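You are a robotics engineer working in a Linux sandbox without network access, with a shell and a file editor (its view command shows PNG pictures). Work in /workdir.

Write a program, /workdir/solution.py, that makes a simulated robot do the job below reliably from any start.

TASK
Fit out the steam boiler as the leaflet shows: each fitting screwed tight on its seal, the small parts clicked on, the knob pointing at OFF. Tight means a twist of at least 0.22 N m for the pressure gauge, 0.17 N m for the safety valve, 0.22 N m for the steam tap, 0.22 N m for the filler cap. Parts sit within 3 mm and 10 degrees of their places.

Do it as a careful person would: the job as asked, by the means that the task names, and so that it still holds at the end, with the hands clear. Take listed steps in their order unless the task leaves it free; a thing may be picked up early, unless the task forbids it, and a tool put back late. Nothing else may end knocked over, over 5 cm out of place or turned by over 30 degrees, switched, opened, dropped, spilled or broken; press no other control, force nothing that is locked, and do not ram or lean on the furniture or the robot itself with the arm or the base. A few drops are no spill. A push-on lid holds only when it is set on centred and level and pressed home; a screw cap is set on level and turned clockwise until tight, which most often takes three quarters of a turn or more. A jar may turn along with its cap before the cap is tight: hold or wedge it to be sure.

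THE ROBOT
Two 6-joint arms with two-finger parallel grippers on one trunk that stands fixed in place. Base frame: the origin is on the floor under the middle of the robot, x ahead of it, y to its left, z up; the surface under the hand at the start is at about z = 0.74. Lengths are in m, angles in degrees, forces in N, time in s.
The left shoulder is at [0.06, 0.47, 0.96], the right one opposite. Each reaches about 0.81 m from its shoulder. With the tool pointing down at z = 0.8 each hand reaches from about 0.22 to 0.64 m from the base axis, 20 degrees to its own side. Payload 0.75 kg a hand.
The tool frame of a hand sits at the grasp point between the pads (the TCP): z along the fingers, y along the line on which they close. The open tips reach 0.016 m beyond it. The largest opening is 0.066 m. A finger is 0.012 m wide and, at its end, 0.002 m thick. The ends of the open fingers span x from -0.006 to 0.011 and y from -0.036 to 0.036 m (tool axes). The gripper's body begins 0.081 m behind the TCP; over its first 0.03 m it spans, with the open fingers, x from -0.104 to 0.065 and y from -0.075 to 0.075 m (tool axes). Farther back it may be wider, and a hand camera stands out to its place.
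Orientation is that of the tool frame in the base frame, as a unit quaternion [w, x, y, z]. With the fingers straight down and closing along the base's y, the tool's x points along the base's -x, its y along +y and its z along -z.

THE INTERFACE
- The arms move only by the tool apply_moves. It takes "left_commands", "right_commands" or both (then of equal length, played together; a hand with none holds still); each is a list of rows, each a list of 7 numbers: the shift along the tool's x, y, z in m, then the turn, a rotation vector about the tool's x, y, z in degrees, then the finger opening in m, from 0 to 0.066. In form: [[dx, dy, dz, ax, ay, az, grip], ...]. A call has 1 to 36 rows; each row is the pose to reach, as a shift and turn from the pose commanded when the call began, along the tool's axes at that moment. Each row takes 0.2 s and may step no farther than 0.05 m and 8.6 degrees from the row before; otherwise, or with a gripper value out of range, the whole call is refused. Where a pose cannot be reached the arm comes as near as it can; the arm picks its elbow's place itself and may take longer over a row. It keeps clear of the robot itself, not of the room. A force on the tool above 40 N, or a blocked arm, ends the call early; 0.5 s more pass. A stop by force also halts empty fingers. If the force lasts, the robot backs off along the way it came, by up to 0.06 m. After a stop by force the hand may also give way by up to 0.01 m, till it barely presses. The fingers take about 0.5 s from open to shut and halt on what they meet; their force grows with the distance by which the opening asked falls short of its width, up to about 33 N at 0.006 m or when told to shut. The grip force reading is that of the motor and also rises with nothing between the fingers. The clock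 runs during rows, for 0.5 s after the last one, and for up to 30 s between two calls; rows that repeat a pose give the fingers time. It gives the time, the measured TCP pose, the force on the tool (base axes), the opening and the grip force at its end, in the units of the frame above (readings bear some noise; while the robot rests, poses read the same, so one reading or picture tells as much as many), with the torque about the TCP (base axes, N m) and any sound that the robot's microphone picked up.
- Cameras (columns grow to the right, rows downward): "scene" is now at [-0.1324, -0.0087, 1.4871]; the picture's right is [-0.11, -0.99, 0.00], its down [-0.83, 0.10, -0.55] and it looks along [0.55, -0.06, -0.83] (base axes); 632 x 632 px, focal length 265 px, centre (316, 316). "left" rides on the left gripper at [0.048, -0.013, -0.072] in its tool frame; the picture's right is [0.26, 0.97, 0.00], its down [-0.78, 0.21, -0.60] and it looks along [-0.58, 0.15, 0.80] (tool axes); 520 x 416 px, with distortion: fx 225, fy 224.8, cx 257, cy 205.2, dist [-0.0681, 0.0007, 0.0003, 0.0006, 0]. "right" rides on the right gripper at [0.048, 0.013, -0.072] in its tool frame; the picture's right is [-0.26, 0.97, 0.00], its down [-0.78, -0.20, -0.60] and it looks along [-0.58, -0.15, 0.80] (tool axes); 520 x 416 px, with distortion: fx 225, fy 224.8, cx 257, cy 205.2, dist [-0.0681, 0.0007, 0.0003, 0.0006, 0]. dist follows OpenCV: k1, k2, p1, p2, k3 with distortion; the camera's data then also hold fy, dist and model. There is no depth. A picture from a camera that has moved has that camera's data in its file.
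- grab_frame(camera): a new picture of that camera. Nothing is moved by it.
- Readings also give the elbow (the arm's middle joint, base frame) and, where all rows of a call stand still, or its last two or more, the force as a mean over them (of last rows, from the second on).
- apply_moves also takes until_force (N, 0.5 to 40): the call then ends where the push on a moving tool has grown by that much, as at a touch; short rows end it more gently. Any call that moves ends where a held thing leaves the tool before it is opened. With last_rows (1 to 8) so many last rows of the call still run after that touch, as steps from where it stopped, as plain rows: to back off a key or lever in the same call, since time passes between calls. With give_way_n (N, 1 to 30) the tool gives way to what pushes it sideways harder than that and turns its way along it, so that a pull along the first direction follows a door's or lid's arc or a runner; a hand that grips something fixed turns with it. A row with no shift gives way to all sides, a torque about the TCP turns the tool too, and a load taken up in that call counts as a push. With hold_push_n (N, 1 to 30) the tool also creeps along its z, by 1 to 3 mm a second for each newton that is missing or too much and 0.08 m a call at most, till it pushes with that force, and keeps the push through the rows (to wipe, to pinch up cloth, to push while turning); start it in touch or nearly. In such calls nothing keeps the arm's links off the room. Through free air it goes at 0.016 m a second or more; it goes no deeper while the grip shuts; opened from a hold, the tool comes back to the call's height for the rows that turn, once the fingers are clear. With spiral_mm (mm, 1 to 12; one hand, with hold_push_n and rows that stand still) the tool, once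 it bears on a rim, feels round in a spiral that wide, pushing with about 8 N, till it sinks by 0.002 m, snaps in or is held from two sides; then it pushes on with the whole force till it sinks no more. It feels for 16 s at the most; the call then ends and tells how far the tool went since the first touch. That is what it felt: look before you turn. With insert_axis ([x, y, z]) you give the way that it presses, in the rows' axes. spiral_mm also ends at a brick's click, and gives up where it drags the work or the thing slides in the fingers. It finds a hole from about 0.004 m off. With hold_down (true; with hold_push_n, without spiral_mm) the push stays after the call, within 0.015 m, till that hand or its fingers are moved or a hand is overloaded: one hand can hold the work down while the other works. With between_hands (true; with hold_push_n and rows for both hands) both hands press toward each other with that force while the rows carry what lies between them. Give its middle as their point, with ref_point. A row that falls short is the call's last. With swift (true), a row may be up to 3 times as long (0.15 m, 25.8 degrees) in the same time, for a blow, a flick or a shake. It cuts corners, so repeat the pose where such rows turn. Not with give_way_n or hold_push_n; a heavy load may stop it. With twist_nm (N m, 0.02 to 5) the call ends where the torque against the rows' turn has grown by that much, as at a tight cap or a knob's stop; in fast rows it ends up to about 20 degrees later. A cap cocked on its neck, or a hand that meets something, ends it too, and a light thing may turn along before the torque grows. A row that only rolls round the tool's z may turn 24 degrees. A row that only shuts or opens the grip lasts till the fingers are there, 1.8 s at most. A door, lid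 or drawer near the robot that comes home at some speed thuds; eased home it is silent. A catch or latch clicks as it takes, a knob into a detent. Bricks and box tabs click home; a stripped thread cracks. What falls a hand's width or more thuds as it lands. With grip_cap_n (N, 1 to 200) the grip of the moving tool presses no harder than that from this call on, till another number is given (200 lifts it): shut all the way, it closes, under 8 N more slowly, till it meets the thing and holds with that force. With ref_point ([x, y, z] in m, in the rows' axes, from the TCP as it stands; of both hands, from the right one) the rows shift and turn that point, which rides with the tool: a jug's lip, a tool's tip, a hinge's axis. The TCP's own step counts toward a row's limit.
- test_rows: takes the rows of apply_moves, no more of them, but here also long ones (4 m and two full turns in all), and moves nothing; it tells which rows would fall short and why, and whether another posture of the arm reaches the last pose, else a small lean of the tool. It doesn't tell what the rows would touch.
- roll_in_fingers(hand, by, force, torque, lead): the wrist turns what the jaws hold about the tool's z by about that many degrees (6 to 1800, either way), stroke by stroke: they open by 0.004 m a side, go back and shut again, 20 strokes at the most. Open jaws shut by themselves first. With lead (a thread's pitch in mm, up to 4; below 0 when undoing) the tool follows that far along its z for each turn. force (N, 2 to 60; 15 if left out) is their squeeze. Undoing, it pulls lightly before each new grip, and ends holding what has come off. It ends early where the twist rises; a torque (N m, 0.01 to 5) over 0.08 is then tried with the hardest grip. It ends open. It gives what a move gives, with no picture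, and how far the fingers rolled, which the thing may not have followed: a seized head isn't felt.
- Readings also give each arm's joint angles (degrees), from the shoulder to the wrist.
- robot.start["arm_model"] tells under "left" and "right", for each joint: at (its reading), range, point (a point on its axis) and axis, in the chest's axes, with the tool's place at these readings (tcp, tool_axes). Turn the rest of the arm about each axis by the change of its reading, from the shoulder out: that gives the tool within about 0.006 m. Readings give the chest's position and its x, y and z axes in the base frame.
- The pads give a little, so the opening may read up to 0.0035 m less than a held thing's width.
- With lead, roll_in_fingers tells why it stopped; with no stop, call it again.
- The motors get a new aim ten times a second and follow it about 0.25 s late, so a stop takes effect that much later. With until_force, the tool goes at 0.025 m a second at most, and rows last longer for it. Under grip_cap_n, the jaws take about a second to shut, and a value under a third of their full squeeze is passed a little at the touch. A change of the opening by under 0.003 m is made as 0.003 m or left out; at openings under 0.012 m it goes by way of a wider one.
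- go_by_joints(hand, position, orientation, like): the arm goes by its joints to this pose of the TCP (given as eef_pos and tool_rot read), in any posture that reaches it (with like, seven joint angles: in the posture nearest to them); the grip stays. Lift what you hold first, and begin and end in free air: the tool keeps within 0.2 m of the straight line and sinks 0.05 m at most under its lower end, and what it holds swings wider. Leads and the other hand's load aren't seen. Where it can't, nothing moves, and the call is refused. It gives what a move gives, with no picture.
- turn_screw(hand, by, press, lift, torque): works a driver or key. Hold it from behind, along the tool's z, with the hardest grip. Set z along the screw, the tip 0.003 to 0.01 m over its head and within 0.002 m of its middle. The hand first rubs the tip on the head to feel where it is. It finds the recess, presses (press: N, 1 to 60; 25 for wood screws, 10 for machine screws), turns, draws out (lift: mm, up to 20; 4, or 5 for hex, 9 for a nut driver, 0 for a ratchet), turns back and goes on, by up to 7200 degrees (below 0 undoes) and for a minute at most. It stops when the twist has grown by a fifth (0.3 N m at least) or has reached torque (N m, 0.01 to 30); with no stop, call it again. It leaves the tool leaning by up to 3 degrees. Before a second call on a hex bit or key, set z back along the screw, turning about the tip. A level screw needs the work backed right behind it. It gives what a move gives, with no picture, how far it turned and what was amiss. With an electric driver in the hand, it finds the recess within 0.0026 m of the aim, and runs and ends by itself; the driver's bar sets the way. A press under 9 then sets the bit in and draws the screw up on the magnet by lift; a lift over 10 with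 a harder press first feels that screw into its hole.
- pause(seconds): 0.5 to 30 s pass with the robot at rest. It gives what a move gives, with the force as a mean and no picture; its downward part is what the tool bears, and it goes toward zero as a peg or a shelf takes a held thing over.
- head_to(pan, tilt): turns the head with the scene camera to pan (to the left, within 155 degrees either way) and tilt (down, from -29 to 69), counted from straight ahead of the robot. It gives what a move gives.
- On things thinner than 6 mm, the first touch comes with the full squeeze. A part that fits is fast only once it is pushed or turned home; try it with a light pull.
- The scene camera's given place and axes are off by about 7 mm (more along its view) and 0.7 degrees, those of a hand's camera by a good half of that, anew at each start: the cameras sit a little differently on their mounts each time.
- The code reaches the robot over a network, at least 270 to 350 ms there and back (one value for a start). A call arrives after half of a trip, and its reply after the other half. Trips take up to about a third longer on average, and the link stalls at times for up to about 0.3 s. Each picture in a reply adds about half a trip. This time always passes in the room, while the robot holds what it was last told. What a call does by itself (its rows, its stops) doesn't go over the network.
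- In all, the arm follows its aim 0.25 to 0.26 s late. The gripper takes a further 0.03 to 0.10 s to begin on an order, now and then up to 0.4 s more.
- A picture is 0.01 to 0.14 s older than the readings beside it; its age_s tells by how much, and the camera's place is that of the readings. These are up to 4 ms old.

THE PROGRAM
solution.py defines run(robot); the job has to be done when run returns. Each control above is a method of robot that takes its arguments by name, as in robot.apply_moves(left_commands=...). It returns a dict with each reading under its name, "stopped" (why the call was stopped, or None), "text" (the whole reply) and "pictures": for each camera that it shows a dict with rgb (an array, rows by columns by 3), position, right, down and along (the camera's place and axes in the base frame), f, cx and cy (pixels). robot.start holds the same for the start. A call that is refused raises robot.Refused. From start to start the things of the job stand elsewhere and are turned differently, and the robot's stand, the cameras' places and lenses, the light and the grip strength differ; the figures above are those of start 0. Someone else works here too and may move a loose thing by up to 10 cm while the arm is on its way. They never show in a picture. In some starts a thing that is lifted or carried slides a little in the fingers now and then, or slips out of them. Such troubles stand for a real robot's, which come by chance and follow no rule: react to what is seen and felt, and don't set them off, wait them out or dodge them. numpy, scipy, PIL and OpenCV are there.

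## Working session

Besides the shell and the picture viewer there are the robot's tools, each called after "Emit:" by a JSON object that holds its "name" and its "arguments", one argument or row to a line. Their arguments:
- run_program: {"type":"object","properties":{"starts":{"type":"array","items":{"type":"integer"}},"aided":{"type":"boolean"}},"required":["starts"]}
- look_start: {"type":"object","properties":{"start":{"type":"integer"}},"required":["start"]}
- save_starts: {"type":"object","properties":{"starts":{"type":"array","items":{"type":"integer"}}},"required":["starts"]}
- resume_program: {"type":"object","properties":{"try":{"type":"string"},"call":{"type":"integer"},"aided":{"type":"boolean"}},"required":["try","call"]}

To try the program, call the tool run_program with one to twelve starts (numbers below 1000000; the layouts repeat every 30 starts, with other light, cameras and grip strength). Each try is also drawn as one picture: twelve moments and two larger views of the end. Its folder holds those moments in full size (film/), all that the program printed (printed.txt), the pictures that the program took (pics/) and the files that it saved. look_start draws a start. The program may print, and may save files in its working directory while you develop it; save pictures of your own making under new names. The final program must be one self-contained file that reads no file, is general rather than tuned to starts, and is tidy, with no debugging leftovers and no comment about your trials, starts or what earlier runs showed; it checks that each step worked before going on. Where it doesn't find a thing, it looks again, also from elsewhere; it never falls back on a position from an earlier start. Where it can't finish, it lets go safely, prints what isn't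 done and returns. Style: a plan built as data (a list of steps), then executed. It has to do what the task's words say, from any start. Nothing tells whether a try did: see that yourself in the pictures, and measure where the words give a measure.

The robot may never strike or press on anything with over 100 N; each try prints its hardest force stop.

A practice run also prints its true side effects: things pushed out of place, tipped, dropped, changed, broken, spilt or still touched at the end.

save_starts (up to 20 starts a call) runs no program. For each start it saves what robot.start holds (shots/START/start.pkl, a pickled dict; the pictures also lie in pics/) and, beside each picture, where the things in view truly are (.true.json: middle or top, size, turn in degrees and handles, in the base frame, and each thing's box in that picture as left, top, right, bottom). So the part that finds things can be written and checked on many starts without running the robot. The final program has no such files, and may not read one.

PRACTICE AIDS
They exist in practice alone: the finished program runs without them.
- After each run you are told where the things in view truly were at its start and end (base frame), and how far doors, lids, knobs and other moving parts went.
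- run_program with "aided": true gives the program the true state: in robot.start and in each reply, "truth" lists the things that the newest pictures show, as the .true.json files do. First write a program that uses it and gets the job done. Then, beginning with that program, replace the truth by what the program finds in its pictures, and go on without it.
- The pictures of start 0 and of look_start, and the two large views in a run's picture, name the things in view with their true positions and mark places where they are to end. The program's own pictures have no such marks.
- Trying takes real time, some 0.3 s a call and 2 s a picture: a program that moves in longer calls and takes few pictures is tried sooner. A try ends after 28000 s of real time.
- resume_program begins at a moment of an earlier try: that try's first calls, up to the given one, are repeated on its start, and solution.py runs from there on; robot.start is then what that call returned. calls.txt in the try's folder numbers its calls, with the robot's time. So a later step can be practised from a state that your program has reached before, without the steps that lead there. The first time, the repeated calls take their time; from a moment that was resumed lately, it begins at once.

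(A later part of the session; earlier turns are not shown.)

Emit:
{"name": "run_program", "arguments": {
  "starts": [0],
  "aided": true
}}

```text
start 0: the program ran to its end; ended at 21 s after 15 calls; force stops 0; side effects: none; picture: runs/004_start0/film.png
truly, at the start (base frame, m): blue seal middle [0.454, 0.379, 0.764], turned -118.0 degrees; red seal middle [0.421, 0.317, 0.764], turned -118.0 degrees; green seal middle [0.52, 0.344, 0.764], turned -118.0 degrees; black seal middle [0.487, 0.282, 0.764], turned -118.0 degrees; strainer middle [0.291, 0.23, 0.759], turned 105.0 degrees; pressure gauge middle [0.568, -0.437, 0.762], turned 49.0 degrees; safety valve middle [0.642, -0.297, 0.753], turned 118.0 degrees; steam tap middle [0.306, -0.402, 0.751], turned 27.0 degrees; filler cap middle [0.57, -0.311, 0.773], turned 96.0 degrees; red handwheel middle [0.374, -0.261, 0.748], turned -95.0 degrees; green lamp lens middle [0.317, -0.006, 0.748], turned -40.0 degrees; heat knob middle [0.69, -0.181, 0.75], turned -176.0 degrees; blue outlet stopper middle [0.388, -0.465, 0.75], turned -123.0 degrees; stopper stand middle [0.305, -0.205, 0.75], turned -90.0 degrees; seal board middle [0.473, 0.329, 0.754], turned -118.0 degrees
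truly, at the end (base frame, m): blue seal middle [0.454, 0.379, 0.764], turned -118.0 degrees; red seal middle [0.421, 0.317, 0.764], turned -118.0 degrees; green seal middle [0.52, 0.344, 0.764], turned -118.0 degrees; black seal middle [0.487, 0.282, 0.764], turned -118.0 degrees; strainer middle [0.291, 0.23, 0.759], turned 105.0 degrees; pressure gauge middle [0.568, -0.437, 0.762], turned 49.0 degrees; safety valve middle [0.642, -0.297, 0.753], turned 118.0 degrees; steam tap middle [0.306, -0.402, 0.751], turned 27.0 degrees; filler cap middle [0.57, -0.311, 0.773], turned 96.0 degrees; red handwheel middle [0.374, -0.261, 0.748], turned -95.0 degrees; green lamp lens middle [0.317, -0.006, 0.748], turned -40.0 degrees; heat knob middle [0.69, -0.181, 0.75], turned -176.0 degrees; blue outlet stopper middle [0.388, -0.465, 0.75], turned -123.0 degrees; seal board middle [0.473, 0.329, 0.754], turned -118.0 degrees; stopper stand middle [0.305, -0.205, 0.75], turned -90.0 degrees; fitting board middle [0.5, -0.305, 0.75], turned -90.0 degrees
t the tool's z of": [220.0, -120.0], 'chest position': [-0.0001, 0.0002, 0.9599], 'chest axes': [[1.0, 0.0, 0.0], [0.0, 1.0, 0.0], [0.0, 0.0, 1.0]], 'head pan, tilt': [-0.1, 40.0], 'truth': [{'name': 'blue seal', 'centre': [0.454, 0.379, 0.764], 'size': [0.024, 0.024, 0.004], 'yaw': -118.0, 'tilt': 0, 'foot_top_z': [0.762, 0.766]}, {'name': 'red seal', 'centre': [0.421, 0.317, 0.764], 'size': [0.027, 0.027, 0.004], 'yaw': -118.0, 'tilt': 0, 'foot_top_z': [0.762, 0.766]}, {'name': 'green seal', 'centre': [0.52, 0.344, 0.764], 'size': [0.03, 0.03, 0.004], 'yaw': -118.0, 'tilt': 0, 'foot_top_z': [0.762, 0.766]}, {'name': 'black seal', 'centre': [0.487, 0.282, 0.764], 'size': [0.052, 0.052, 0.004], 'yaw': -118.0, 'tilt': 0, 'foot_top_z':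 [0.762, 0.766]}, {'name': 'strainer', 'centre': [0.291, 0.23, 0.759], 'size': [0.036, 0.036, 0.038], 'yaw': 105.0, 'tilt': 0, 'foot_top_z': [0.74, 0.778]}, {'name': 'pressure gauge', 'centre': [0.568, -0.437, 0.762], 'size': [0.05, 0.05, 0.045], 'yaw': 49.0, 'tilt': 0, 'foot_top_z': [0.74, 0.785]}, {'name': 'safety valve', 'centre': [0.642, -0.297, 0.753], 'size': [0.025, 0.028, 0.066], 'yaw': 118.0, 'tilt': 89, 'foot_top_z': [0.74, 0.765]}, {'name': 'steam tap', 'centre': [0.306, -0.402, 0.751], 'size': [0.04, 0.032, 0.057], 'yaw': 27.0, 'tilt': 95, 'foot_top_z': [0.726, 0.777]}, {'name': 'filler cap', 'centre': [0.57, -0.311, 0.773], 'size': [0.05, 0.05, 0.046], 'yaw': 96.0, 'tilt': 0, 'foot_top_z': [0.75, 0.796]}, {'name': 'red handwheel', 'centre': [0.374, -0.261, 0.748], 'size': [0.039, 0.039, 0.016], 'yaw': -95.0, 'tilt': 0, 'foot_top_z': [0.74, 0.756]}, {'name': 'red lamp lens', 'centre': [0.598, 0.043, 0.748], 'size': [0.017, 0.017, 0.017], 'yaw': 179.0, 'tilt': 0, 'foot_top_z': [0.74, 0.757]}, {'name': 'green lamp lens', 'centre': [0.317, -0.006, 0.748], 'size': [0.02, 0.02, 0.017], 'yaw': -40.0, 'tilt': 0, 'foot_top_z': [0.74, 0.757]}, {'name': 'heat knob', 'centre': [0.69, -0.181, 0.75], 'size': [0.033, 0.033, 0.02], 'yaw': -176.0, 'tilt': 0, 'foot_top_z': [0.74, 0.76]}, {'name': 'blue outlet stopper', 'centre': [0.388, -0.465, 0.75], 'size': [0.02, 0.02, 0.036], 'yaw': -123.0, 'tilt': 91, 'foot_top_z': [0.738, 0.762]}, {'name': 'seal board', 'centre': [0.473, 0.329, 0.754], 'size': [0.16, 0.16, 0.028], 'yaw': -118.0, 'tilt': 0, 'foot_top_z': [0.74, 0.768]}, {'name': 'stopper stand', 'centre': [0.305, -0.205, 0.75], 'size': [0.044, 0.044, 0.02], 'yaw': -90.0, 'tilt': 0, 'foot_top_z': [0.74, 0.76]}], 'pictures': []}
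```

```bash
cd /workdir; ls runs/004_start0 runs/004_start0/*/; cat runs/004_start0/calls.txt; cut -c1-700 runs/004_start0/printed.txt | head -60
```

```text
runs/004_start0:
calls.txt
film
film.png
pics
printed.txt
solution.py

runs/004_start0/film/:
00_0s.png
01_6s.png
02_6s.png
03_6s.png
04_6s.png
05_8s.png
06_8s.png
07_14s.png
08_14s.png
09_20s.png
10_20s.png
11_21s.png

runs/004_start0/pics/:
000_left.json
000_left.png
000_right.json
000_right.png
000_scene.json
000_scene.png
004_scene.json
004_scene.png
006_scene.json
006_scene.png
008_left.json
008_left.png
011_left.json
011_left.png
013_left.json
013_left.png
015_left.json
015_left.png
018_left.json
018_left.png
1 2.9 s apply_moves
2 5.8 s apply_moves
3 6.2 s grab_frame
4 7.9 s head_to
5 8.3 s grab_frame
6 12.1 s apply_moves
7 12.4 s grab_frame
8 13.7 s apply_moves
9 14.0 s grab_frame
10 15.7 s apply_moves
11 16.0 s grab_frame
12 17.3 s apply_moves
13 17.7 s grab_frame
14 20.3 s apply_moves
15 20.7 s grab_frame
time: 2.9
left_eef_pos: [0.2598, 0.1288, 1.078]
left_tool_rot: [-0.004, 0.001, 1.0, 0.003]
left_contact_force: [-1.4, 2.1, -1.8]
left_ft_torque: [0.07, -0.09, 0.02]
left_gripper_width: 0.0661
left_grasp_force: 0.0
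left_joint angles: [59.6, 7.7, 0.0, 76.9, 0.2, 96.0, 59.5]
left_elbow: [0.1101, 0.385, 1.249]
right_eef_pos: [0.3003, -0.3988, 1.0484]
right_tool_rot: [-0.007, 0.0, 1.0, 0.002]
right_contact_force: [10.9, 3.7, 5.4]
right_ft_torque: [-0.24, 0.41, -0.03]
right_gripper_width: 0.0661
right_grasp_force: 0.2
right_joint angles: [16.2, -20.0, 0.0, 112.7, 0.4, 88.1, 16.1]
right_elbow: [0.015, -0.4833, 1.2618]
right joints allow a turn about the tool's z of: [160.0, -190.0]
chest position: [-0.0001, 0.0002, 0.9599]
chest axes: [[1.0, 0.0, 0.0], [0.0, 1.0, 0.0], [0.0, 0.0, 1.0]]
head pan, tilt: [-6.6, 56.4]
{'stopped': None, 'time': 2.9, 'left_eef_pos': [0.2598, 0.1288, 1.078], 'left_tool_rot': [-0.004, 0.001, 1.0, 0.003], 'left_contact_force': [-1.4, 2.1, -1.8], 'left_ft_torque': [0.07, -0.09, 0.02], 'left_gripper_width': 0.0661, 'left_grasp_force': 0.0, 'left_joint angles': [59.6, 7.7, 0.0, 76.9, 0.2, 96.0, 59.5], 'left_elbow': [0.1101, 0.385, 1.249], 'right_eef_pos': [0.3003, -0.3988, 1.0484], 'right_tool_rot': [-0.007, 0.0, 1.0, 0.002], 'right_contact_force': [10.9, 3.7, 5.4], 'right_ft_torque': [-0.24, 0.41, -0.03], 'right_gripper_width': 0.0661, 'right_grasp_force': 0.2, 'right_joint angles': [16.2, -20.0, 0.0, 112.7, 0.4, 88.1, 16.1], 'right_elbow': [0.015, -0.4833, 1.2618], "right joint
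time: 5.8
left_eef_pos: [0.2991, 0.3989, 1.0465]
left_tool_rot: [-0.005, 0.001, 1.0, -0.002]
left_contact_force: [12.0, -4.7, 4.6]
left_ft_torque: [0.22, 0.39, 0.03]
left_gripper_width: 0.0661
left_grasp_force: 0.1
left_joint angles: [16.2, -20.3, 0.0, 113.3, 0.5, 87.5, 16.0]
left_elbow: [0.0139, 0.483, 1.262]
right_eef_pos: [0.3004, -0.3998, 1.048]
right_tool_rot: [-0.007, 0.001, 1.0, 0.002]
right_contact_force: [11.3, 4.7, 5.5]
right_ft_torque: [-0.24, 0.39, -0.02]
right_gripper_width: 0.0661
right_grasp_force: 0.1
right_joint angles: [16.0, -20.0, 0.0, 112.8, 0.4, 88.0, 16.0]
right_elbow: [0.015, -0.4833, 1.2618]
left joints allow a turn about the tool's z of: [190.0, -160.0]
chest position: [-0.0001, 0.0002, 0.9599]
chest axes: [[1.0, 0.0, 0.0], [0.0, 1.0, 0.0], [0.0, 0.0, 1.0]]
head pan, tilt: [-6.6, 56.4]
{'stopped': None, 'time': 5.8, 'left_eef_pos': [0.2991, 0.3989, 1.0465], 'left_tool_rot': [-0.005, 0.001, 1.0, -0.002], 'left_contact_force': [12.0, -4.7, 4.6], 'left_ft_torque': [0.22, 0.39, 0.03], 'left_gripper_width': 0.0661, 'left_grasp_force': 0.1, 'left_joint angles': [16.2, -20.3, 0.0, 113.3, 0.5, 87.5, 16.0], 'left_elbow': [0.0139, 0.483, 1.262], 'right_eef_pos': [0.3004, -0.3998, 1.048], 'right_tool_rot': [-0.007, 0.001, 1.0, 0.002], 'right_contact_force': [11.3, 4.7, 5.5], 'right_ft_torque': [-0.24, 0.39, -0.02], 'right_gripper_width': 0.0661, 'right_grasp_force': 0.1, 'right_joint angles': [16.0, -20.0, 0.0, 112.8, 0.4, 88.0, 16.0], 'right_elbow': [0.015, -0.4833, 1.2618], "left j
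taken
time: 7.9
left_eef_pos: [0.2995, 0.4001, 1.0458]
left_tool_rot: [-0.005, 0.0, 1.0, -0.002]
left_contact_force: [10.7, -4.3, 5.9]
left_ft_torque: [0.21, 0.43, 0.02]
left_gripper_width: 0.0661
left_grasp_force: 0.2
left_joint angles: [15.9, -20.3, 0.0, 113.4, 0.5, 87.4, 15.8]
left_elbow: [0.0139, 0.483, 1.262]
right_eef_pos: [0.3004, -0.3998, 1.048]
right_tool_rot: [-0.007, 0.001, 1.0, 0.002]
right_contact_force: [9.7, 3.9, 5.7]
right_ft_torque: [-0.25, 0.39, -0.05]
right_gripper_width: 0.0661
right_grasp_force: 0.1
```

View /workdir/runs/004_start0/film.png

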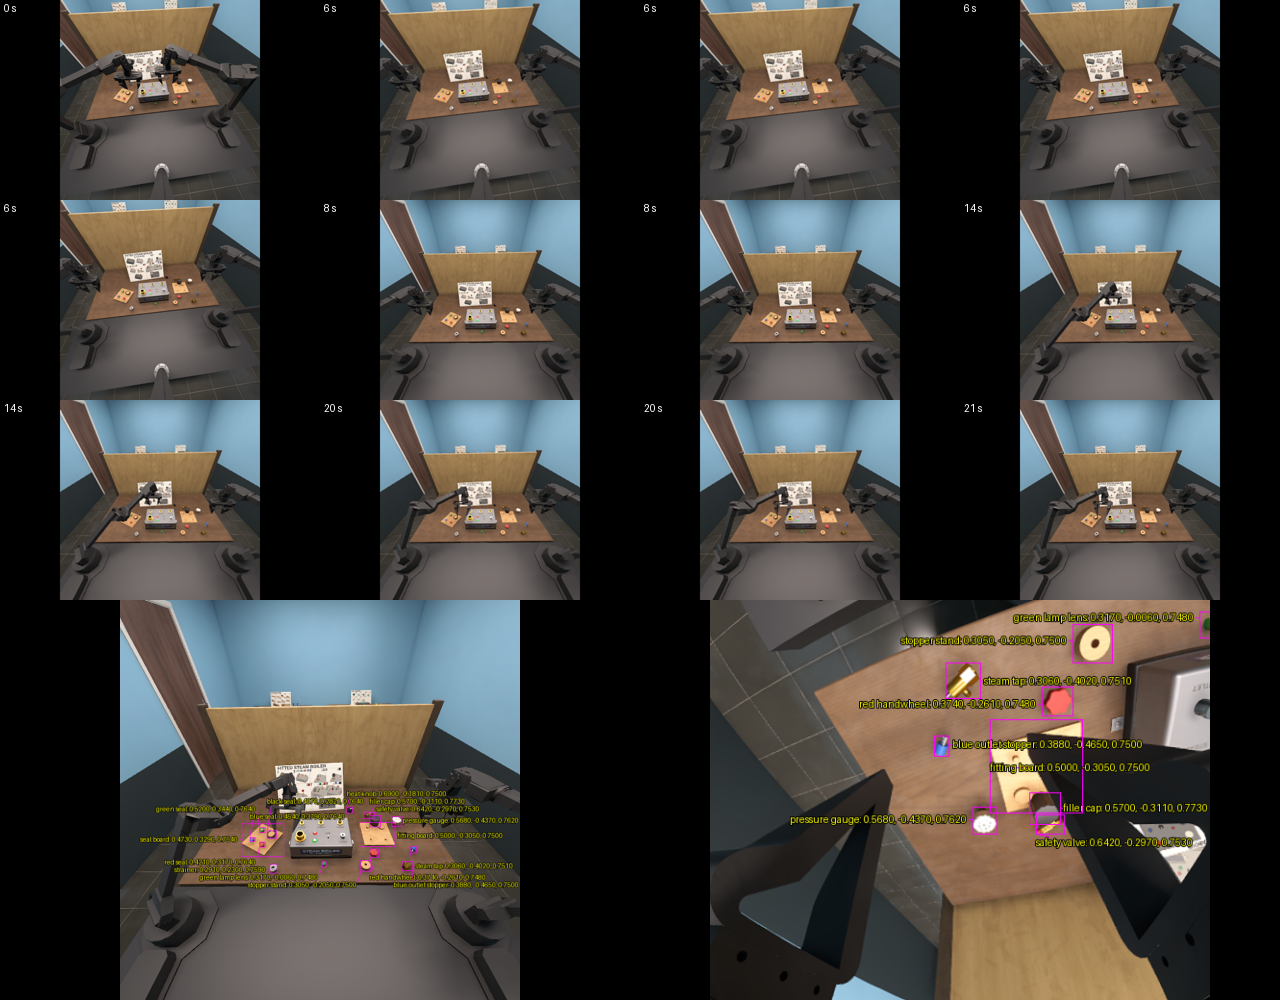

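```bash
cd /workdir; cat > dev/mont.py <<'E'
import sys,cv2,numpy as np
# usage: mont.py out scale cols rot files...
out=sys.argv[1];sc=float(sys.argv[2]);cols=int(sys.argv[3]);rot=int(sys.argv[4]);ims=[]
for f in sys.argv[5:]:
    crop=None
    if '@' in f: f,c=f.split('@');crop=[int(x) for x in c.split(',')]
    im=cv2.imread(f)
    if crop: im=im[crop[1]:crop[3],crop[0]:crop[2]]
    if rot: im=im[::-1,::-1]
    im=cv2.resize(im,None,fx=sc,fy=sc,interpolation=cv2.INTER_CUBIC if sc>=1 else cv2.INTER_AREA)
    cv2.putText(im,f.split('/')[-1][:-4],(2,12),0,0.45,(0,255,255),1)
    ims.append(im)
H=max(i.shape[0] for i in ims);W=max(i.shape[1] for i in ims)
rows=-(-len(ims)//cols)
M=np.zeros((rows*H,cols*W,3),np.uint8)
for k,i in enumerate(ims): M[k//cols*H:k//cols*H+i.shape[0],k%cols*W:k%cols*W+i.shape[1]]=i
cv2.imwrite(out,M)
E
P=runs/004_start0/pics; python3 dev/mont.py dev/m.png 1.4 2 1 $P/008_left.png $P/011_left.png $P/013_left.png $P/015_left.png;  python3 dev/mont.py dev/m2.png 3.5 1 0 $P/004_scene.png@130,140,490,380
```

```text
(no output)
```

View /workdir/dev/m.png

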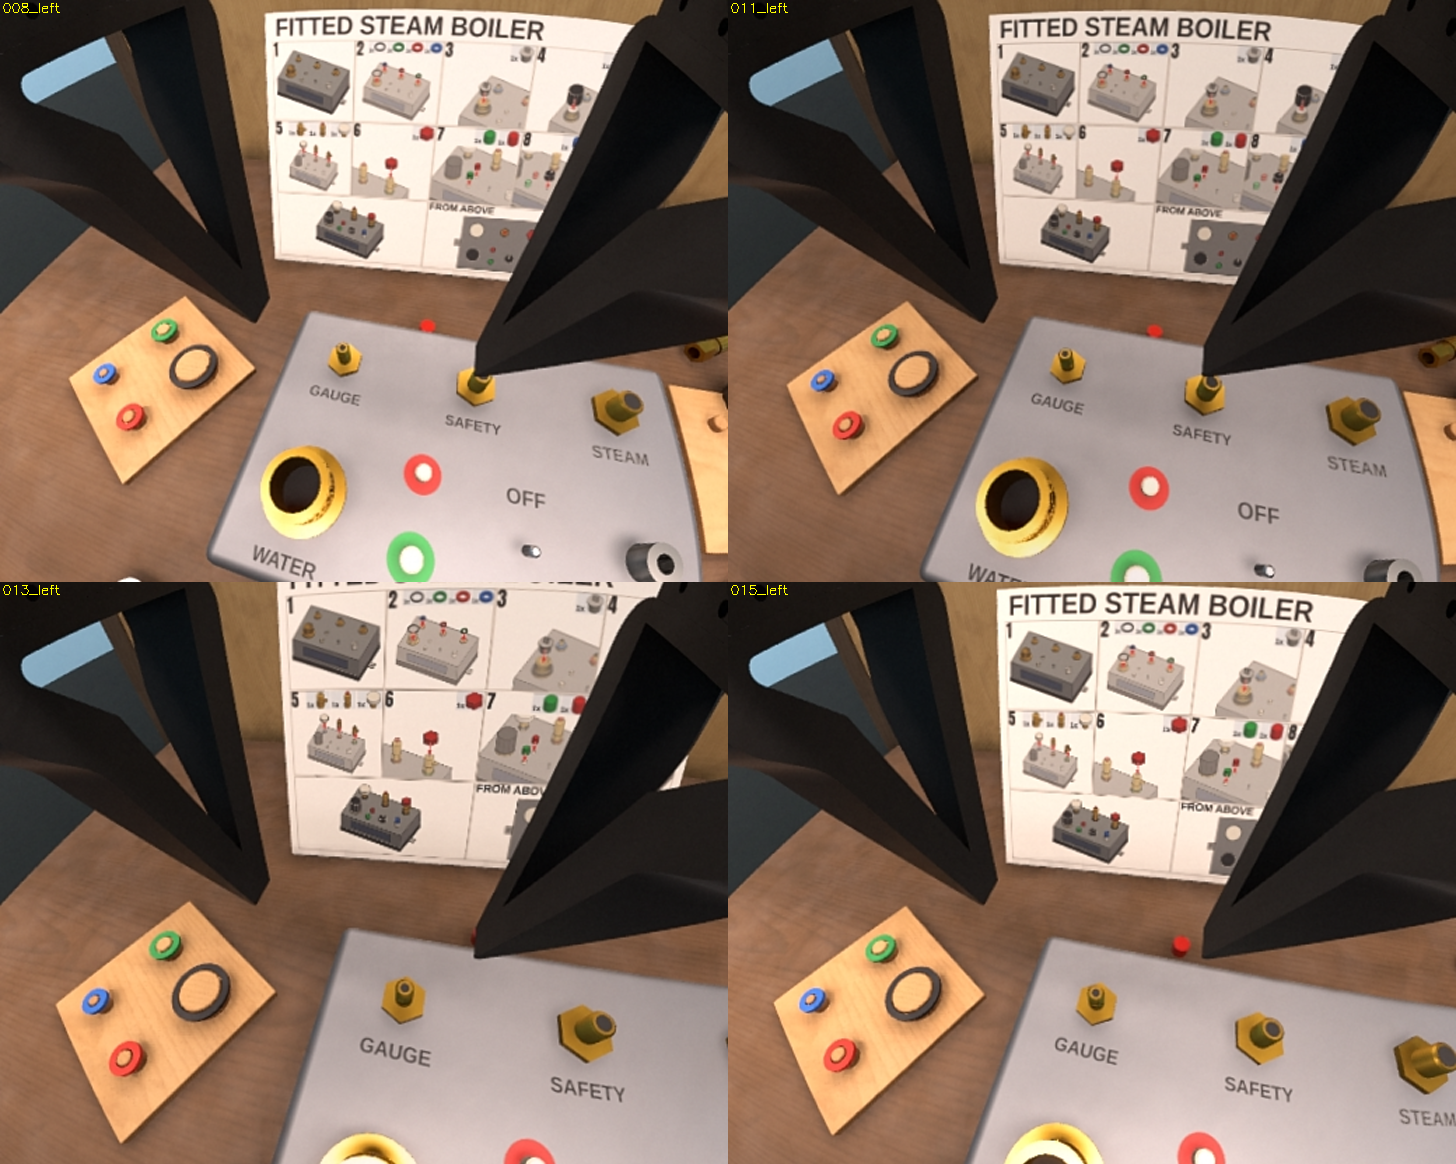

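View /workdir/dev/m2.png

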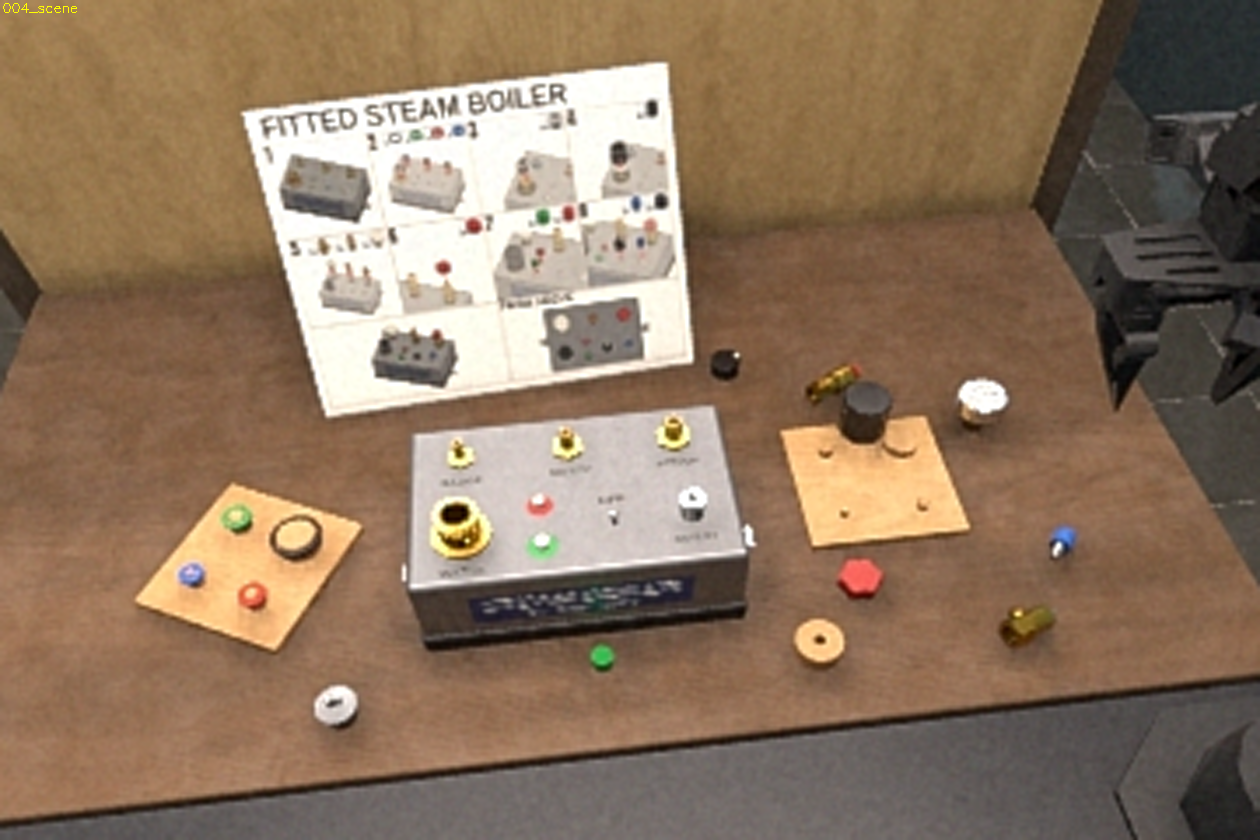

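```bash
cd /workdir; grep -v "^{" runs/004_start0/printed.txt | tail -95 | grep -v "^right_\|^chest\|^head\|grasp_force\|width"; python3 - <<'E'
import pickle,json
for s in range(32):
    T={}
    for c in ['scene','left','right']:
        for t in json.load(open(f'/workdir/shots/{s}/pics/000_{c}.true.json'))['things']: T[t['name']]=t
    print(s,[ (T[n]['centre'],T[n]['yaw'],T[n]['tilt']) if n in T else None for n in ['steam tap','filler cap']])
E
```

```text
left joints allow a turn about the tool's z of: [220.0, -120.0]
time: 13.7
left_eef_pos: [0.4486, 0.0661, 0.9972]
left_tool_rot: [0.01, 0.002, 1.0, 0.0]
left_contact_force: [-0.1, -0.9, -0.5]
left_ft_torque: [0.24, 0.34, -0.01]
left_joint angles: [46.4, 55.7, 0.0, 11.3, -0.9, 112.2, 45.8]
left_elbow: [0.254, 0.266, 1.0801]
left hand out of reach, approached as far as the arm can: row 1 (row 1: the arm is stretched; short by 0.019 m and 3.0 degrees)
left joints allow a turn about the tool's z of: [220.0, -130.0]
time: 15.7
left_eef_pos: [0.4869, 0.1171, 0.9659]
left_tool_rot: [-0.001, 0.0, 1.0, 0.01]
left_contact_force: [28.9, -23.9, 6.9]
left_ft_torque: [0.28, 0.26, 0.09]
left_joint angles: [39.9, 46.9, 0.0, 34.6, -0.8, 99.3, 39.7]
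left_elbow: [0.2591, 0.303, 1.121]
left joints allow a turn about the tool's z of: [210.0, -130.0]
time: 17.3
left_eef_pos: [0.4863, 0.0982, 0.9842]
left_tool_rot: [0.011, 0.003, 1.0, -0.001]
left_contact_force: [-12.0, 11.2, -3.3]
left_ft_torque: [-0.23, -0.26, -0.06]
left_joint angles: [41.3, 54.2, 0.0, 17.0, -0.8, 107.8, 40.8]
left_elbow: [0.2689, 0.2861, 1.087]
left hand out of reach, approached as far as the arm can: row 1 (row 1: the arm is stretched; short by 0.004 m and 0.0 degrees)
left joints allow a turn about the tool's z of: [210.0, -130.0]
time: 20.3
left_eef_pos: [0.3209, 0.1441, 1.0106]
left_tool_rot: [-0.412, -0.002, 0.911, 0.005]
left_contact_force: [18.4, -15.9, 0.2]
left_ft_torque: [-0.17, -0.36, 0.26]
left_joint angles: [38.5, 36.5, 0.0, 57.9, 33.3, 122.7, 47.5]
left_elbow: [0.237, 0.329, 1.1662]
left joints allow a turn about the tool's z of: [220.0, -120.0]
0 [([0.306, -0.402, 0.751], 27.0, 95), ([0.57, -0.311, 0.773], 96.0, 0)]
1 [None, ([0.459, -0.173, 0.763], 165.0, 0)]
2 [([0.666, -0.078, 0.751], -86.0, 95), ([0.606, -0.383, 0.773], -116.0, 0)]
3 [([0.36, -0.508, 0.751], -130.0, 95), ([0.564, -0.52, 0.763], -152.0, 0)]
4 [([0.301, -0.278, 0.751], -166.0, 95), ([0.648, -0.114, 0.763], 159.0, 0)]
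5 [([0.525, -0.176, 0.751], 84.0, 95), ([0.359, -0.439, 0.763], -54.0, 0)]
6 [([0.54, -0.257, 0.751], -2.0, 95), ([0.491, -0.14, 0.765], -169.0, 5)]
7 [([0.277, -0.228, 0.751], 92.0, 95), ([0.64, -0.113, 0.763], -146.0, 0)]
8 [([0.416, -0.492, 0.751], -12.0, 95), ([0.597, -0.401, 0.769], 41.0, 16)]
9 [([0.643, -0.147, 0.751], -45.0, 95), ([0.45, -0.418, 0.763], -107.0, 0)]
10 [([0.469, -0.135, 0.751], -77.0, 95), ([0.573, -0.137, 0.763], 34.0, 0)]
11 [([0.602, -0.11, 0.751], 167.0, 95), ([0.499, -0.331, 0.773], -127.0, 0)]
12 [None, ([0.543, -0.359, 0.773], 73.0, 0)]
13 [([0.482, -0.289, 0.761], 127.0, 95), ([0.566, -0.499, 0.763], 171.0, 0)]
14 [([0.44, -0.319, 0.751], -168.0, 95), ([0.6, 0.006, 0.763], 81.0, 0)]
15 [([0.419, -0.442, 0.751], 64.0, 95), ([0.291, -0.376, 0.763], 170.0, 0)]
16 [None, ([0.649, -0.16, 0.773], 72.0, 0)]
17 [([0.635, -0.504, 0.751], -139.0, 95), ([0.344, -0.39, 0.763], 74.0, 0)]
18 [([0.38, -0.545, 0.751], -77.0, 95), ([0.618, -0.483, 0.768], -130.0, 13)]
19 [([0.412, -0.325, 0.754], -17.0, 98), ([0.4, -0.199, 0.768], -25.0, 13)]
20 [([0.575, -0.262, 0.766], -23.0, 94), ([0.42, -0.405, 0.763], -31.0, 0)]
21 [([0.573, -0.145, 0.751], 117.0, 95), ([0.389, -0.25, 0.763], 132.0, 0)]
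22 [([0.448, -0.384, 0.752], -180.0, 93), ([0.439, -0.31, 0.773], -85.0, 0)]
23 [([0.679, -0.391, 0.756], -178.0, 94), ([0.412, -0.114, 0.763], 31.0, 0)]
24 [([0.609, 0.08, 0.751], 142.0, 95), ([0.587, -0.277, 0.763], -72.0, 0)]
25 [([0.725, -0.406, 0.751], 148.0, 95), ([0.429, -0.472, 0.763], 177.0, 0)]
26 [None, ([0.55, -0.234, 0.773], -114.0, 0)]
27 [([0.52, -0.229, 0.751], 125.0, 95), ([0.657, -0.204, 0.763], 80.0, 0)]
28 [([0.573, -0.203, 0.751], 112.0, 95), ([0.492, -0.235, 0.768], 66.0, 14)]
29 [([0.616, -0.124, 0.751], -90.0, 95), ([0.615, -0.19, 0.773], -166.0, 0)]
30 [([0.306, -0.402, 0.751], 27.0, 95), ([0.57, -0.311, 0.773], 96.0, 0)]
31 [None, ([0.459, -0.173, 0.763], 165.0, 0)]
```

```bash
cd /workdir; cat > dev/base.py <<'E'
import numpy as np, json, pickle, cv2
from scipy.spatial.transform import Rotation as Rot
def q2R(q): return Rot.from_quat([q[1],q[2],q[3],q[0]]).as_matrix()
def R2q(R):
    q=Rot.from_matrix(R).as_quat(); return [float(q[3]),float(q[0]),float(q[1]),float(q[2])]
DOWN=np.diag([-1.,1,-1])
def Rx(a): return Rot.from_euler('x',a,degrees=True).as_matrix()
def Ry(a): return Rot.from_euler('y',a,degrees=True).as_matrix()
def Rz(a): return Rot.from_euler('z',a,degrees=True).as_matrix()
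def rv(R): return Rot.from_matrix(R).as_rotvec(degrees=True)
def Rv(v): return Rot.from_rotvec(v,degrees=True).as_matrix()
SH={'left':np.array([0.06,0.47,0.96]),'right':np.array([0.06,-0.47,0.96])}
SG={'left':-1,'right':1}
L1=np.hypot(0.3,0.06);A1=np.degrees(np.arctan2(0.06,0.3));L2=0.3;L3=0.2
LO=np.array([-175,-104,2,-175,-105,-175.]);HI=np.array([175,70,178,175,126,175.])
def fk(h,q):
    s=SG[h];R=Rz(s*q[0])@Ry(q[1]);p=SH[h]+R@[0.06,0,0.3]
    R=R@Ry(q[2]);p=p+R@[0,0,L2]
    R=R@Rz(s*q[3])@Ry(q[4])@Rz(s*q[5])
    return p+R@[0,0,L3],R
def ik(h,p,R,flip=False):
    s=SG[h];w=np.array(p)-R[:,2]*L3-SH[h];d=np.linalg.norm(w)
    c=(d*d-L1*L1-L2*L2)/(2*L1*L2)
    if abs(c)>1: return None
    e=np.arccos(c);a=np.arctan2(np.hypot(w[0],w[1]),w[2])-np.arctan2(L2*np.sin(e),L1+L2*c)
    q1=np.degrees(np.arctan2(w[1],w[0]));q2=np.degrees(a)-A1;q3=np.degrees(e)+A1
    M=(Rz(q1)@Ry(q2+q3)).T@R
    q4,q5,q6=Rot.from_matrix(M).as_euler('ZYZ',degrees=True)
    if flip: q4,q5,q6=(q4+360)%360-180,-q5,(q6+360)%360-180
    return np.array([s*q1,q2,q3,s*q4,q5,s*q6])
def ok(q,m=2): return q is not None and np.all(q>LO+m) and np.all(q<HI-m)
def q6(o,h): a=o[h+'_joint angles']; return np.array(a[:2]+a[3:])
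CAMP={'left':np.array([0.048,-0.013,-0.072]),'right':np.array([0.048,0.013,-0.072])}
class A:
    def __init__(s,robot,h):
        s.r=robot;s.h=h;s.p=np.array(robot.start[h+'_eef_pos']);s.R=q2R(robot.start[h+'_tool_rot']);s.g=0.066;s.o=robot.start
    def go(s,p=None,R=None,step=0.035,g=None,hold=0,**k):
        p=s.p if p is None else np.array(p,float);R=s.R if R is None else R
        if g is not None: s.g=g
        d=s.R.T@(p-s.p); r=rv(s.R.T@R)
        n=int(max(1,np.ceil(np.linalg.norm(d)/step),np.ceil(np.linalg.norm(r)/8)))
        if not k:
          for i in range(n):
            if not ok(ik(s.h,s.p+(p-s.p)*(i+1)/n,s.R@Rv(r*(i+1)/n))): print('UNREACHABLE',s.h,p,i,n);return None
        rows=[list(d*(i+1)/n)+list(r*(i+1)/n)+[s.g] for i in range(n)];rows+=[rows[-1]]*hold
        o=s.r.apply_moves(**{s.h+'_commands':rows},**k);s.o=o
        s.p=p;s.R=R;s.show(o)
        return o
    def show(s,o):
        h=s.h
        extra=[l for l in o['text'].split('\n') if not l.startswith(('left_','right_','chest','head pan','time','left joints allow','right joints allow'))]
        print('%6.1f'%o['time'],h[0],o[h+'_eef_pos'],'err',np.round((o[h+'_eef_pos']-s.p)*1000,1),np.round(rv(q2R(o[h+'_tool_rot'])@s.R.T),1),'F',o[h+'_contact_force'],'T',o[h+'_ft_torque'],'g',o[h+'_gripper_width'],o[h+'_grasp_force'],extra or '')
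    def snap(s):
        return s.r.grab_frame(camera=s.h)
def outward(h,p,tilt,roll=0):
    d=np.array(p)-SH[h];a=np.degrees(np.arctan2(d[1],d[0]))
    return Rz(a)@Ry(-tilt)@DOWN@Rz(roll)
E
python3 - <<'E'
import sys;sys.path.insert(0,'/workdir/dev')
from base import *
d=pickle.load(open('/workdir/shots/0/start.pkl','rb'))
for h in SH:
    q=np.array(d['arm_model'][h]['at']);q=np.delete(q,2)
    p,R=fk(h,q);print(p,d[h+'_eef_pos'],rv(R.T@q2R(d[h+'_tool_rot'])),ik(h,p,R))
    pic=d['pictures'][h];R=q2R(d[h+'_tool_rot'])
    print(R.T@(pic['position']-d[h+'_eef_pos']),R.T@pic['right'],R.T@pic['down'],R.T@pic['along'])
print(fk('left',[38.5, 36.5, 57.9, 33.3, 122.7, 47.5]), q2R([-0.412, -0.002, 0.911, 0.005]))
for s in range(0,32,3):
    d=pickle.load(open(f'/workdir/shots/{s}/start.pkl','rb'))
    for h in ['left','right','scene']:
        pic=d['pictures'][h]
        if h!='scene':
            R=q2R(d[h+'_tool_rot'])
            print(s,h,np.round(R.T@(pic['position']-d[h+'_eef_pos']),4),np.round(R.T@pic['along'],3),pic['f'],pic['cx'],pic['cy'],pic['dist'],d['arm_model'][h]['point'][1])
        else: print(s,pic['position'],pic['f'],d['head pan, tilt'],d['chest position'])
E
```

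```text
[0.26046208 0.12845483 1.07770833] [0.2602, 0.1291, 1.078] [ 0.02716445 -0.0339731  -0.07804857] [5.955e+01 7.670e+00 7.690e+01 8.000e-02 9.604e+01 5.948e+01]
[ 0.04793147 -0.01342471 -0.0718234 ] [2.57223179e-01 9.66330905e-01 7.73793155e-04] [-0.77432093  0.20667209 -0.59802237] [-0.57811559  0.15317921  0.80149687]
[ 0.2730514  -0.09885897  1.08143541] [0.2731, -0.0991, 1.0819] [-0.05336012 -0.14465862  0.06164537] [6.011e+01 1.461e+01 6.652e+01 7.000e-02 9.950e+01 6.006e+01]
[ 0.04718863  0.01242275 -0.07211351] [-0.25402649  0.96715299  0.00224694] [-0.77611458 -0.20247083 -0.59710855] [-0.5770107  -0.1533786   0.80215109]
(array([0.32121338, 0.14415255, 1.01048773]), array([[-0.65986088,  0.0012404 , -0.75138677],
       [-0.00647301,  0.99995215,  0.00733527],
       [ 0.75135991,  0.00970399, -0.65982127]])) [[-6.60400082e-01  4.76145701e-04 -7.50913780e-01]
 [-7.76637651e-03  9.99941982e-01  7.46428407e-03]
 [ 7.50873767e-01  1.07612930e-02 -6.60358070e-01]]
0 left [ 0.0479 -0.0134 -0.0718] [-0.578  0.153  0.801] 225.0 257.0 205.2 [-0.0681  0.0007  0.0003  0.0006  0.    ] [0.06, 0.47, 0.0]
0 right [ 0.0472  0.0124 -0.0721] [-0.577 -0.153  0.802] 225.0 257.0 205.2 [-0.0681  0.0007  0.0003  0.0006  0.    ] [0.06, -0.47, 0.0]
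0 [-0.1324 -0.0087  1.4871] 265.0 [-6.6, 56.4] [-0.0001, 0.0002, 0.9599]
3 left [ 0.0478 -0.0134 -0.072 ] [-0.578  0.154  0.801] 225.0 257.0 205.2 [-0.0681  0.0007  0.0003  0.0006  0.    ] [0.06, 0.47, 0.0]
3 right [ 0.0474  0.0125 -0.0725] [-0.577 -0.152  0.802] 225.0 257.0 205.2 [-0.0681  0.0007  0.0003  0.0006  0.    ] [0.06, -0.47, 0.0]
3 [-0.1356 -0.0083  1.4837] 282.2 [-6.6, 59.0] [0.0001, -0.0001, 0.9602]
6 left [ 0.0479 -0.0132 -0.0716] [-0.578  0.153  0.802] 225.0 257.0 205.2 [-0.0681  0.0007  0.0003  0.0006  0.    ] [0.06, 0.47, 0.0]
6 right [ 0.0474  0.0127 -0.0721] [-0.577 -0.153  0.802] 225.0 257.0 205.2 [-0.0681  0.0007  0.0003  0.0006  0.    ] [0.06, -0.47, 0.0]
6 [-0.127  -0.0099  1.4936] 265.3 [-7.0, 51.6] [-0.0, 0.0, 0.9602]
9 left [ 0.0478 -0.0134 -0.0719] [-0.575  0.154  0.803] 225.0 257.0 205.2 [-0.0681  0.0007  0.0003  0.0006  0.    ] [0.06, 0.47, 0.0]
9 right [ 0.0471  0.0126 -0.0719] [-0.575 -0.153  0.803] 225.0 257.0 205.2 [-0.0681  0.0007  0.0003  0.0006  0.    ] [0.06, -0.47, 0.0]
9 [-0.1286 -0.0056  1.4912] 275.4 [-4.0, 53.3] [-0.0, 0.0, 0.9601]
12 left [ 0.048  -0.0134 -0.0716] [-0.577  0.152  0.803] 225.0 257.0 205.2 [-0.0681  0.0007  0.0003  0.0006  0.    ] [0.06, 0.47, 0.0]
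12 right [ 0.0471  0.0128 -0.0719] [-0.577 -0.152  0.803] 225.0 257.0 205.2 [-0.0681  0.0007  0.0003  0.0006  0.    ] [0.06, -0.47, 0.0]
12 [-0.13   -0.0181  1.4917] 301.5 [-13.2, 52.9] [0.0, -0.0, 0.9598]
15 left [ 0.0477 -0.0134 -0.0718] [-0.578  0.152  0.802] 225.0 257.0 205.2 [-0.0681  0.0007  0.0003  0.0006  0.    ] [0.06, 0.47, 0.0]
15 right [ 0.0477  0.0123 -0.0721] [-0.578 -0.155  0.801] 225.0 257.0 205.2 [-0.0681  0.0007  0.0003  0.0006  0.    ] [0.06, -0.47, 0.0]
15 [-0.127  -0.0159  1.4948] 237.7 [-11.2, 50.7] [-0.0, 0.0, 0.9601]
18 left [ 0.0478 -0.0133 -0.0721] [-0.575  0.154  0.804] 225.0 257.0 205.2 [-0.0681  0.0007  0.0003  0.0006  0.    ] [0.06, 0.47, 0.0]
18 right [ 0.0471  0.0123 -0.0721] [-0.575 -0.151  0.804] 225.0 257.0 205.2 [-0.0681  0.0007  0.0003  0.0006  0.    ] [0.06, -0.47, 0.0]
18 [-0.1299 -0.009   1.4899] 277.7 [-6.6, 54.2] [0.0, 0.0002, 0.9599]
21 left [ 0.0477 -0.0134 -0.0718] [-0.577  0.154  0.802] 225.0 257.0 205.2 [-0.0681  0.0007  0.0003  0.0006  0.    ] [0.06, 0.47, 0.0]
21 right [ 0.0474  0.0124 -0.0723] [-0.576 -0.151  0.803] 225.0 257.0 205.2 [-0.0681  0.0007  0.0003  0.0006  0.    ] [0.06, -0.47, 0.0]
21 [-1.3540e-01  1.2000e-03  1.4834e+00] 295.8 [1.0, 59.3] [0.0001, 0.0, 0.9599]
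24 left [ 0.0481 -0.0133 -0.0713] [-0.578  0.153  0.802] 225.0 257.0 205.2 [-0.0681  0.0007  0.0003  0.0006  0.    ] [0.06, 0.47, 0.0]
24 right [ 0.0476  0.0126 -0.072 ] [-0.577 -0.154  0.802] 225.0 257.0 205.2 [-0.0681  0.0007  0.0003  0.0006  0.    ] [0.06, -0.47, 0.0]
24 [-0.1228  0.0126  1.5001] 249.5 [8.5, 47.1] [0.0, 0.0001, 0.9599]
27 left [ 0.0478 -0.0134 -0.0716] [-0.578  0.153  0.802] 225.0 257.0 205.2 [-0.0681  0.0007  0.0003  0.0006  0.    ] [0.06, 0.47, 0.0]
27 right [ 0.0475  0.0126 -0.0719] [-0.577 -0.152  0.802] 225.0 257.0 205.2 [-0.0681  0.0007  0.0003  0.0006  0.    ] [0.06, -0.47, 0.0]
27 [-0.126  -0.0127  1.4955] 304.4 [-8.9, 50.3] [0.0001, -0.0002, 0.9601]
30 left [ 0.0478 -0.0133 -0.0717] [-0.576  0.153  0.803] 225.0 257.0 205.2 [-0.0681  0.0007  0.0003  0.0006  0.    ] [0.06, 0.47, 0.0]
30 right [ 0.0473  0.0124 -0.072 ] [-0.577 -0.153  0.802] 225.0 257.0 205.2 [-0.0681  0.0007  0.0003  0.0006  0.    ] [0.06, -0.47, 0.0]
30 [-0.1221 -0.0053  1.4999] 293.1 [-3.6, 47.2] [-0.0001, -0.0002, 0.96]
```

```bash
cd /workdir; cat > dev/cam.py <<'E'
import json,cv2,numpy as np
def load(path):
    d=json.load(open(path[:-4]+'.json'));d['rgb']=cv2.imread(path)[:,:,::-1].copy();return d
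def KD(c): return np.array([[c['f'],0,c['cx']],[0,c.get('fy',c['f']),c['cy']],[0,0,1.]]),np.array(c.get('dist',np.zeros(5)),float)
def RC(c):
    R=np.array([c['right'],c['down'],c['along']],float).T
    u,_,v=np.linalg.svd(R);return u@v
def ray(c,uv):
    K,D=KD(c);n=cv2.undistortPoints(np.array(uv,float).reshape(-1,1,2),K,D).reshape(-1,2)
    d=np.c_[n,np.ones(len(n))]@RC(c).T;return d/np.linalg.norm(d,axis=1)[:,None]
def onz(c,uv,z):
    d=ray(c,uv);p=np.array(c['position']);return p+d*((z-p[2])/d[:,2])[:,None]
def proj(c,P):
    K,D=KD(c);X=(np.array(P,float).reshape(-1,3)-c['position'])@RC(c)
    return cv2.projectPoints(X,np.zeros(3),np.zeros(3),K,D)[0].reshape(-1,2)
def tri(obs):
    A=np.zeros((3,3));b=np.zeros(3)
    for c,uv in obs:
        d=ray(c,uv)[0];M=np.eye(3)-np.outer(d,d);A+=M;b+=M@c['position']
    return np.linalg.solve(A,b)
E
python3 - <<'E'
import sys;sys.path.insert(0,'/workdir/dev')
from cam import *
np.set_printoptions(precision=3,suppress=True)
c=load('/workdir/runs/004_start0/pics/004_scene.png')
f=lambda x,y:(130+x/3.5-.4,140+y/3.5-.4)
print(onz(c,[f(325,415),f(693,363),f(425,648),f(745,615)],0.74))
for z in (0.8,0.82,0.84): print(z,onz(c,[f(413,435),f(714,407),f(745,553),f(410,588)],z))
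l=load('/workdir/runs/004_start0/pics/008_left.png')
g=lambda x,y:(519-x/1.4,415-y/1.4)
print(tri([(c,f(243,112)),(l,g(265,12))]),tri([(c,f(325,415)),(l,g(275,258))]),tri([(c,f(413,435)),(l,g(312,312))]),tri([(c,f(410,588)),(l,g(208,552))]))
print(onz(c,[f(460,457),f(567,447),f(673,438),f(460,530),f(540,505),f(542,545),f(614,520),f(692,510)],0.83))
E
```

```text
[[ 0.676  0.271  0.74 ]
 [ 0.714 -0.155  0.74 ]
 [ 0.351  0.152  0.74 ]
 [ 0.353 -0.155  0.74 ]]
0.8 [[ 0.572  0.157  0.8  ]
 [ 0.577 -0.155  0.8  ]
 [ 0.383 -0.155  0.8  ]
 [ 0.378  0.154  0.8  ]]
0.82 [[ 0.551  0.152  0.82 ]
 [ 0.556 -0.151  0.82 ]
 [ 0.368 -0.151  0.82 ]
 [ 0.363  0.149  0.82 ]]
0.84 [[ 0.531  0.147  0.84 ]
 [ 0.535 -0.147  0.84 ]
 [ 0.353 -0.146  0.84 ]
 [ 0.349  0.145  0.84 ]]
[0.829 0.29  0.998] [0.671 0.267 0.739] [0.54  0.147 0.829] [0.351 0.144 0.836]
[[ 0.506  0.104  0.83 ]
 [ 0.508  0.001  0.83 ]
 [ 0.508 -0.103  0.83 ]
 [ 0.416  0.104  0.83 ]
 [ 0.437  0.03   0.83 ]
 [ 0.39   0.031  0.83 ]
 [ 0.412 -0.036  0.83 ]
 [ 0.415 -0.109  0.83 ]]
```

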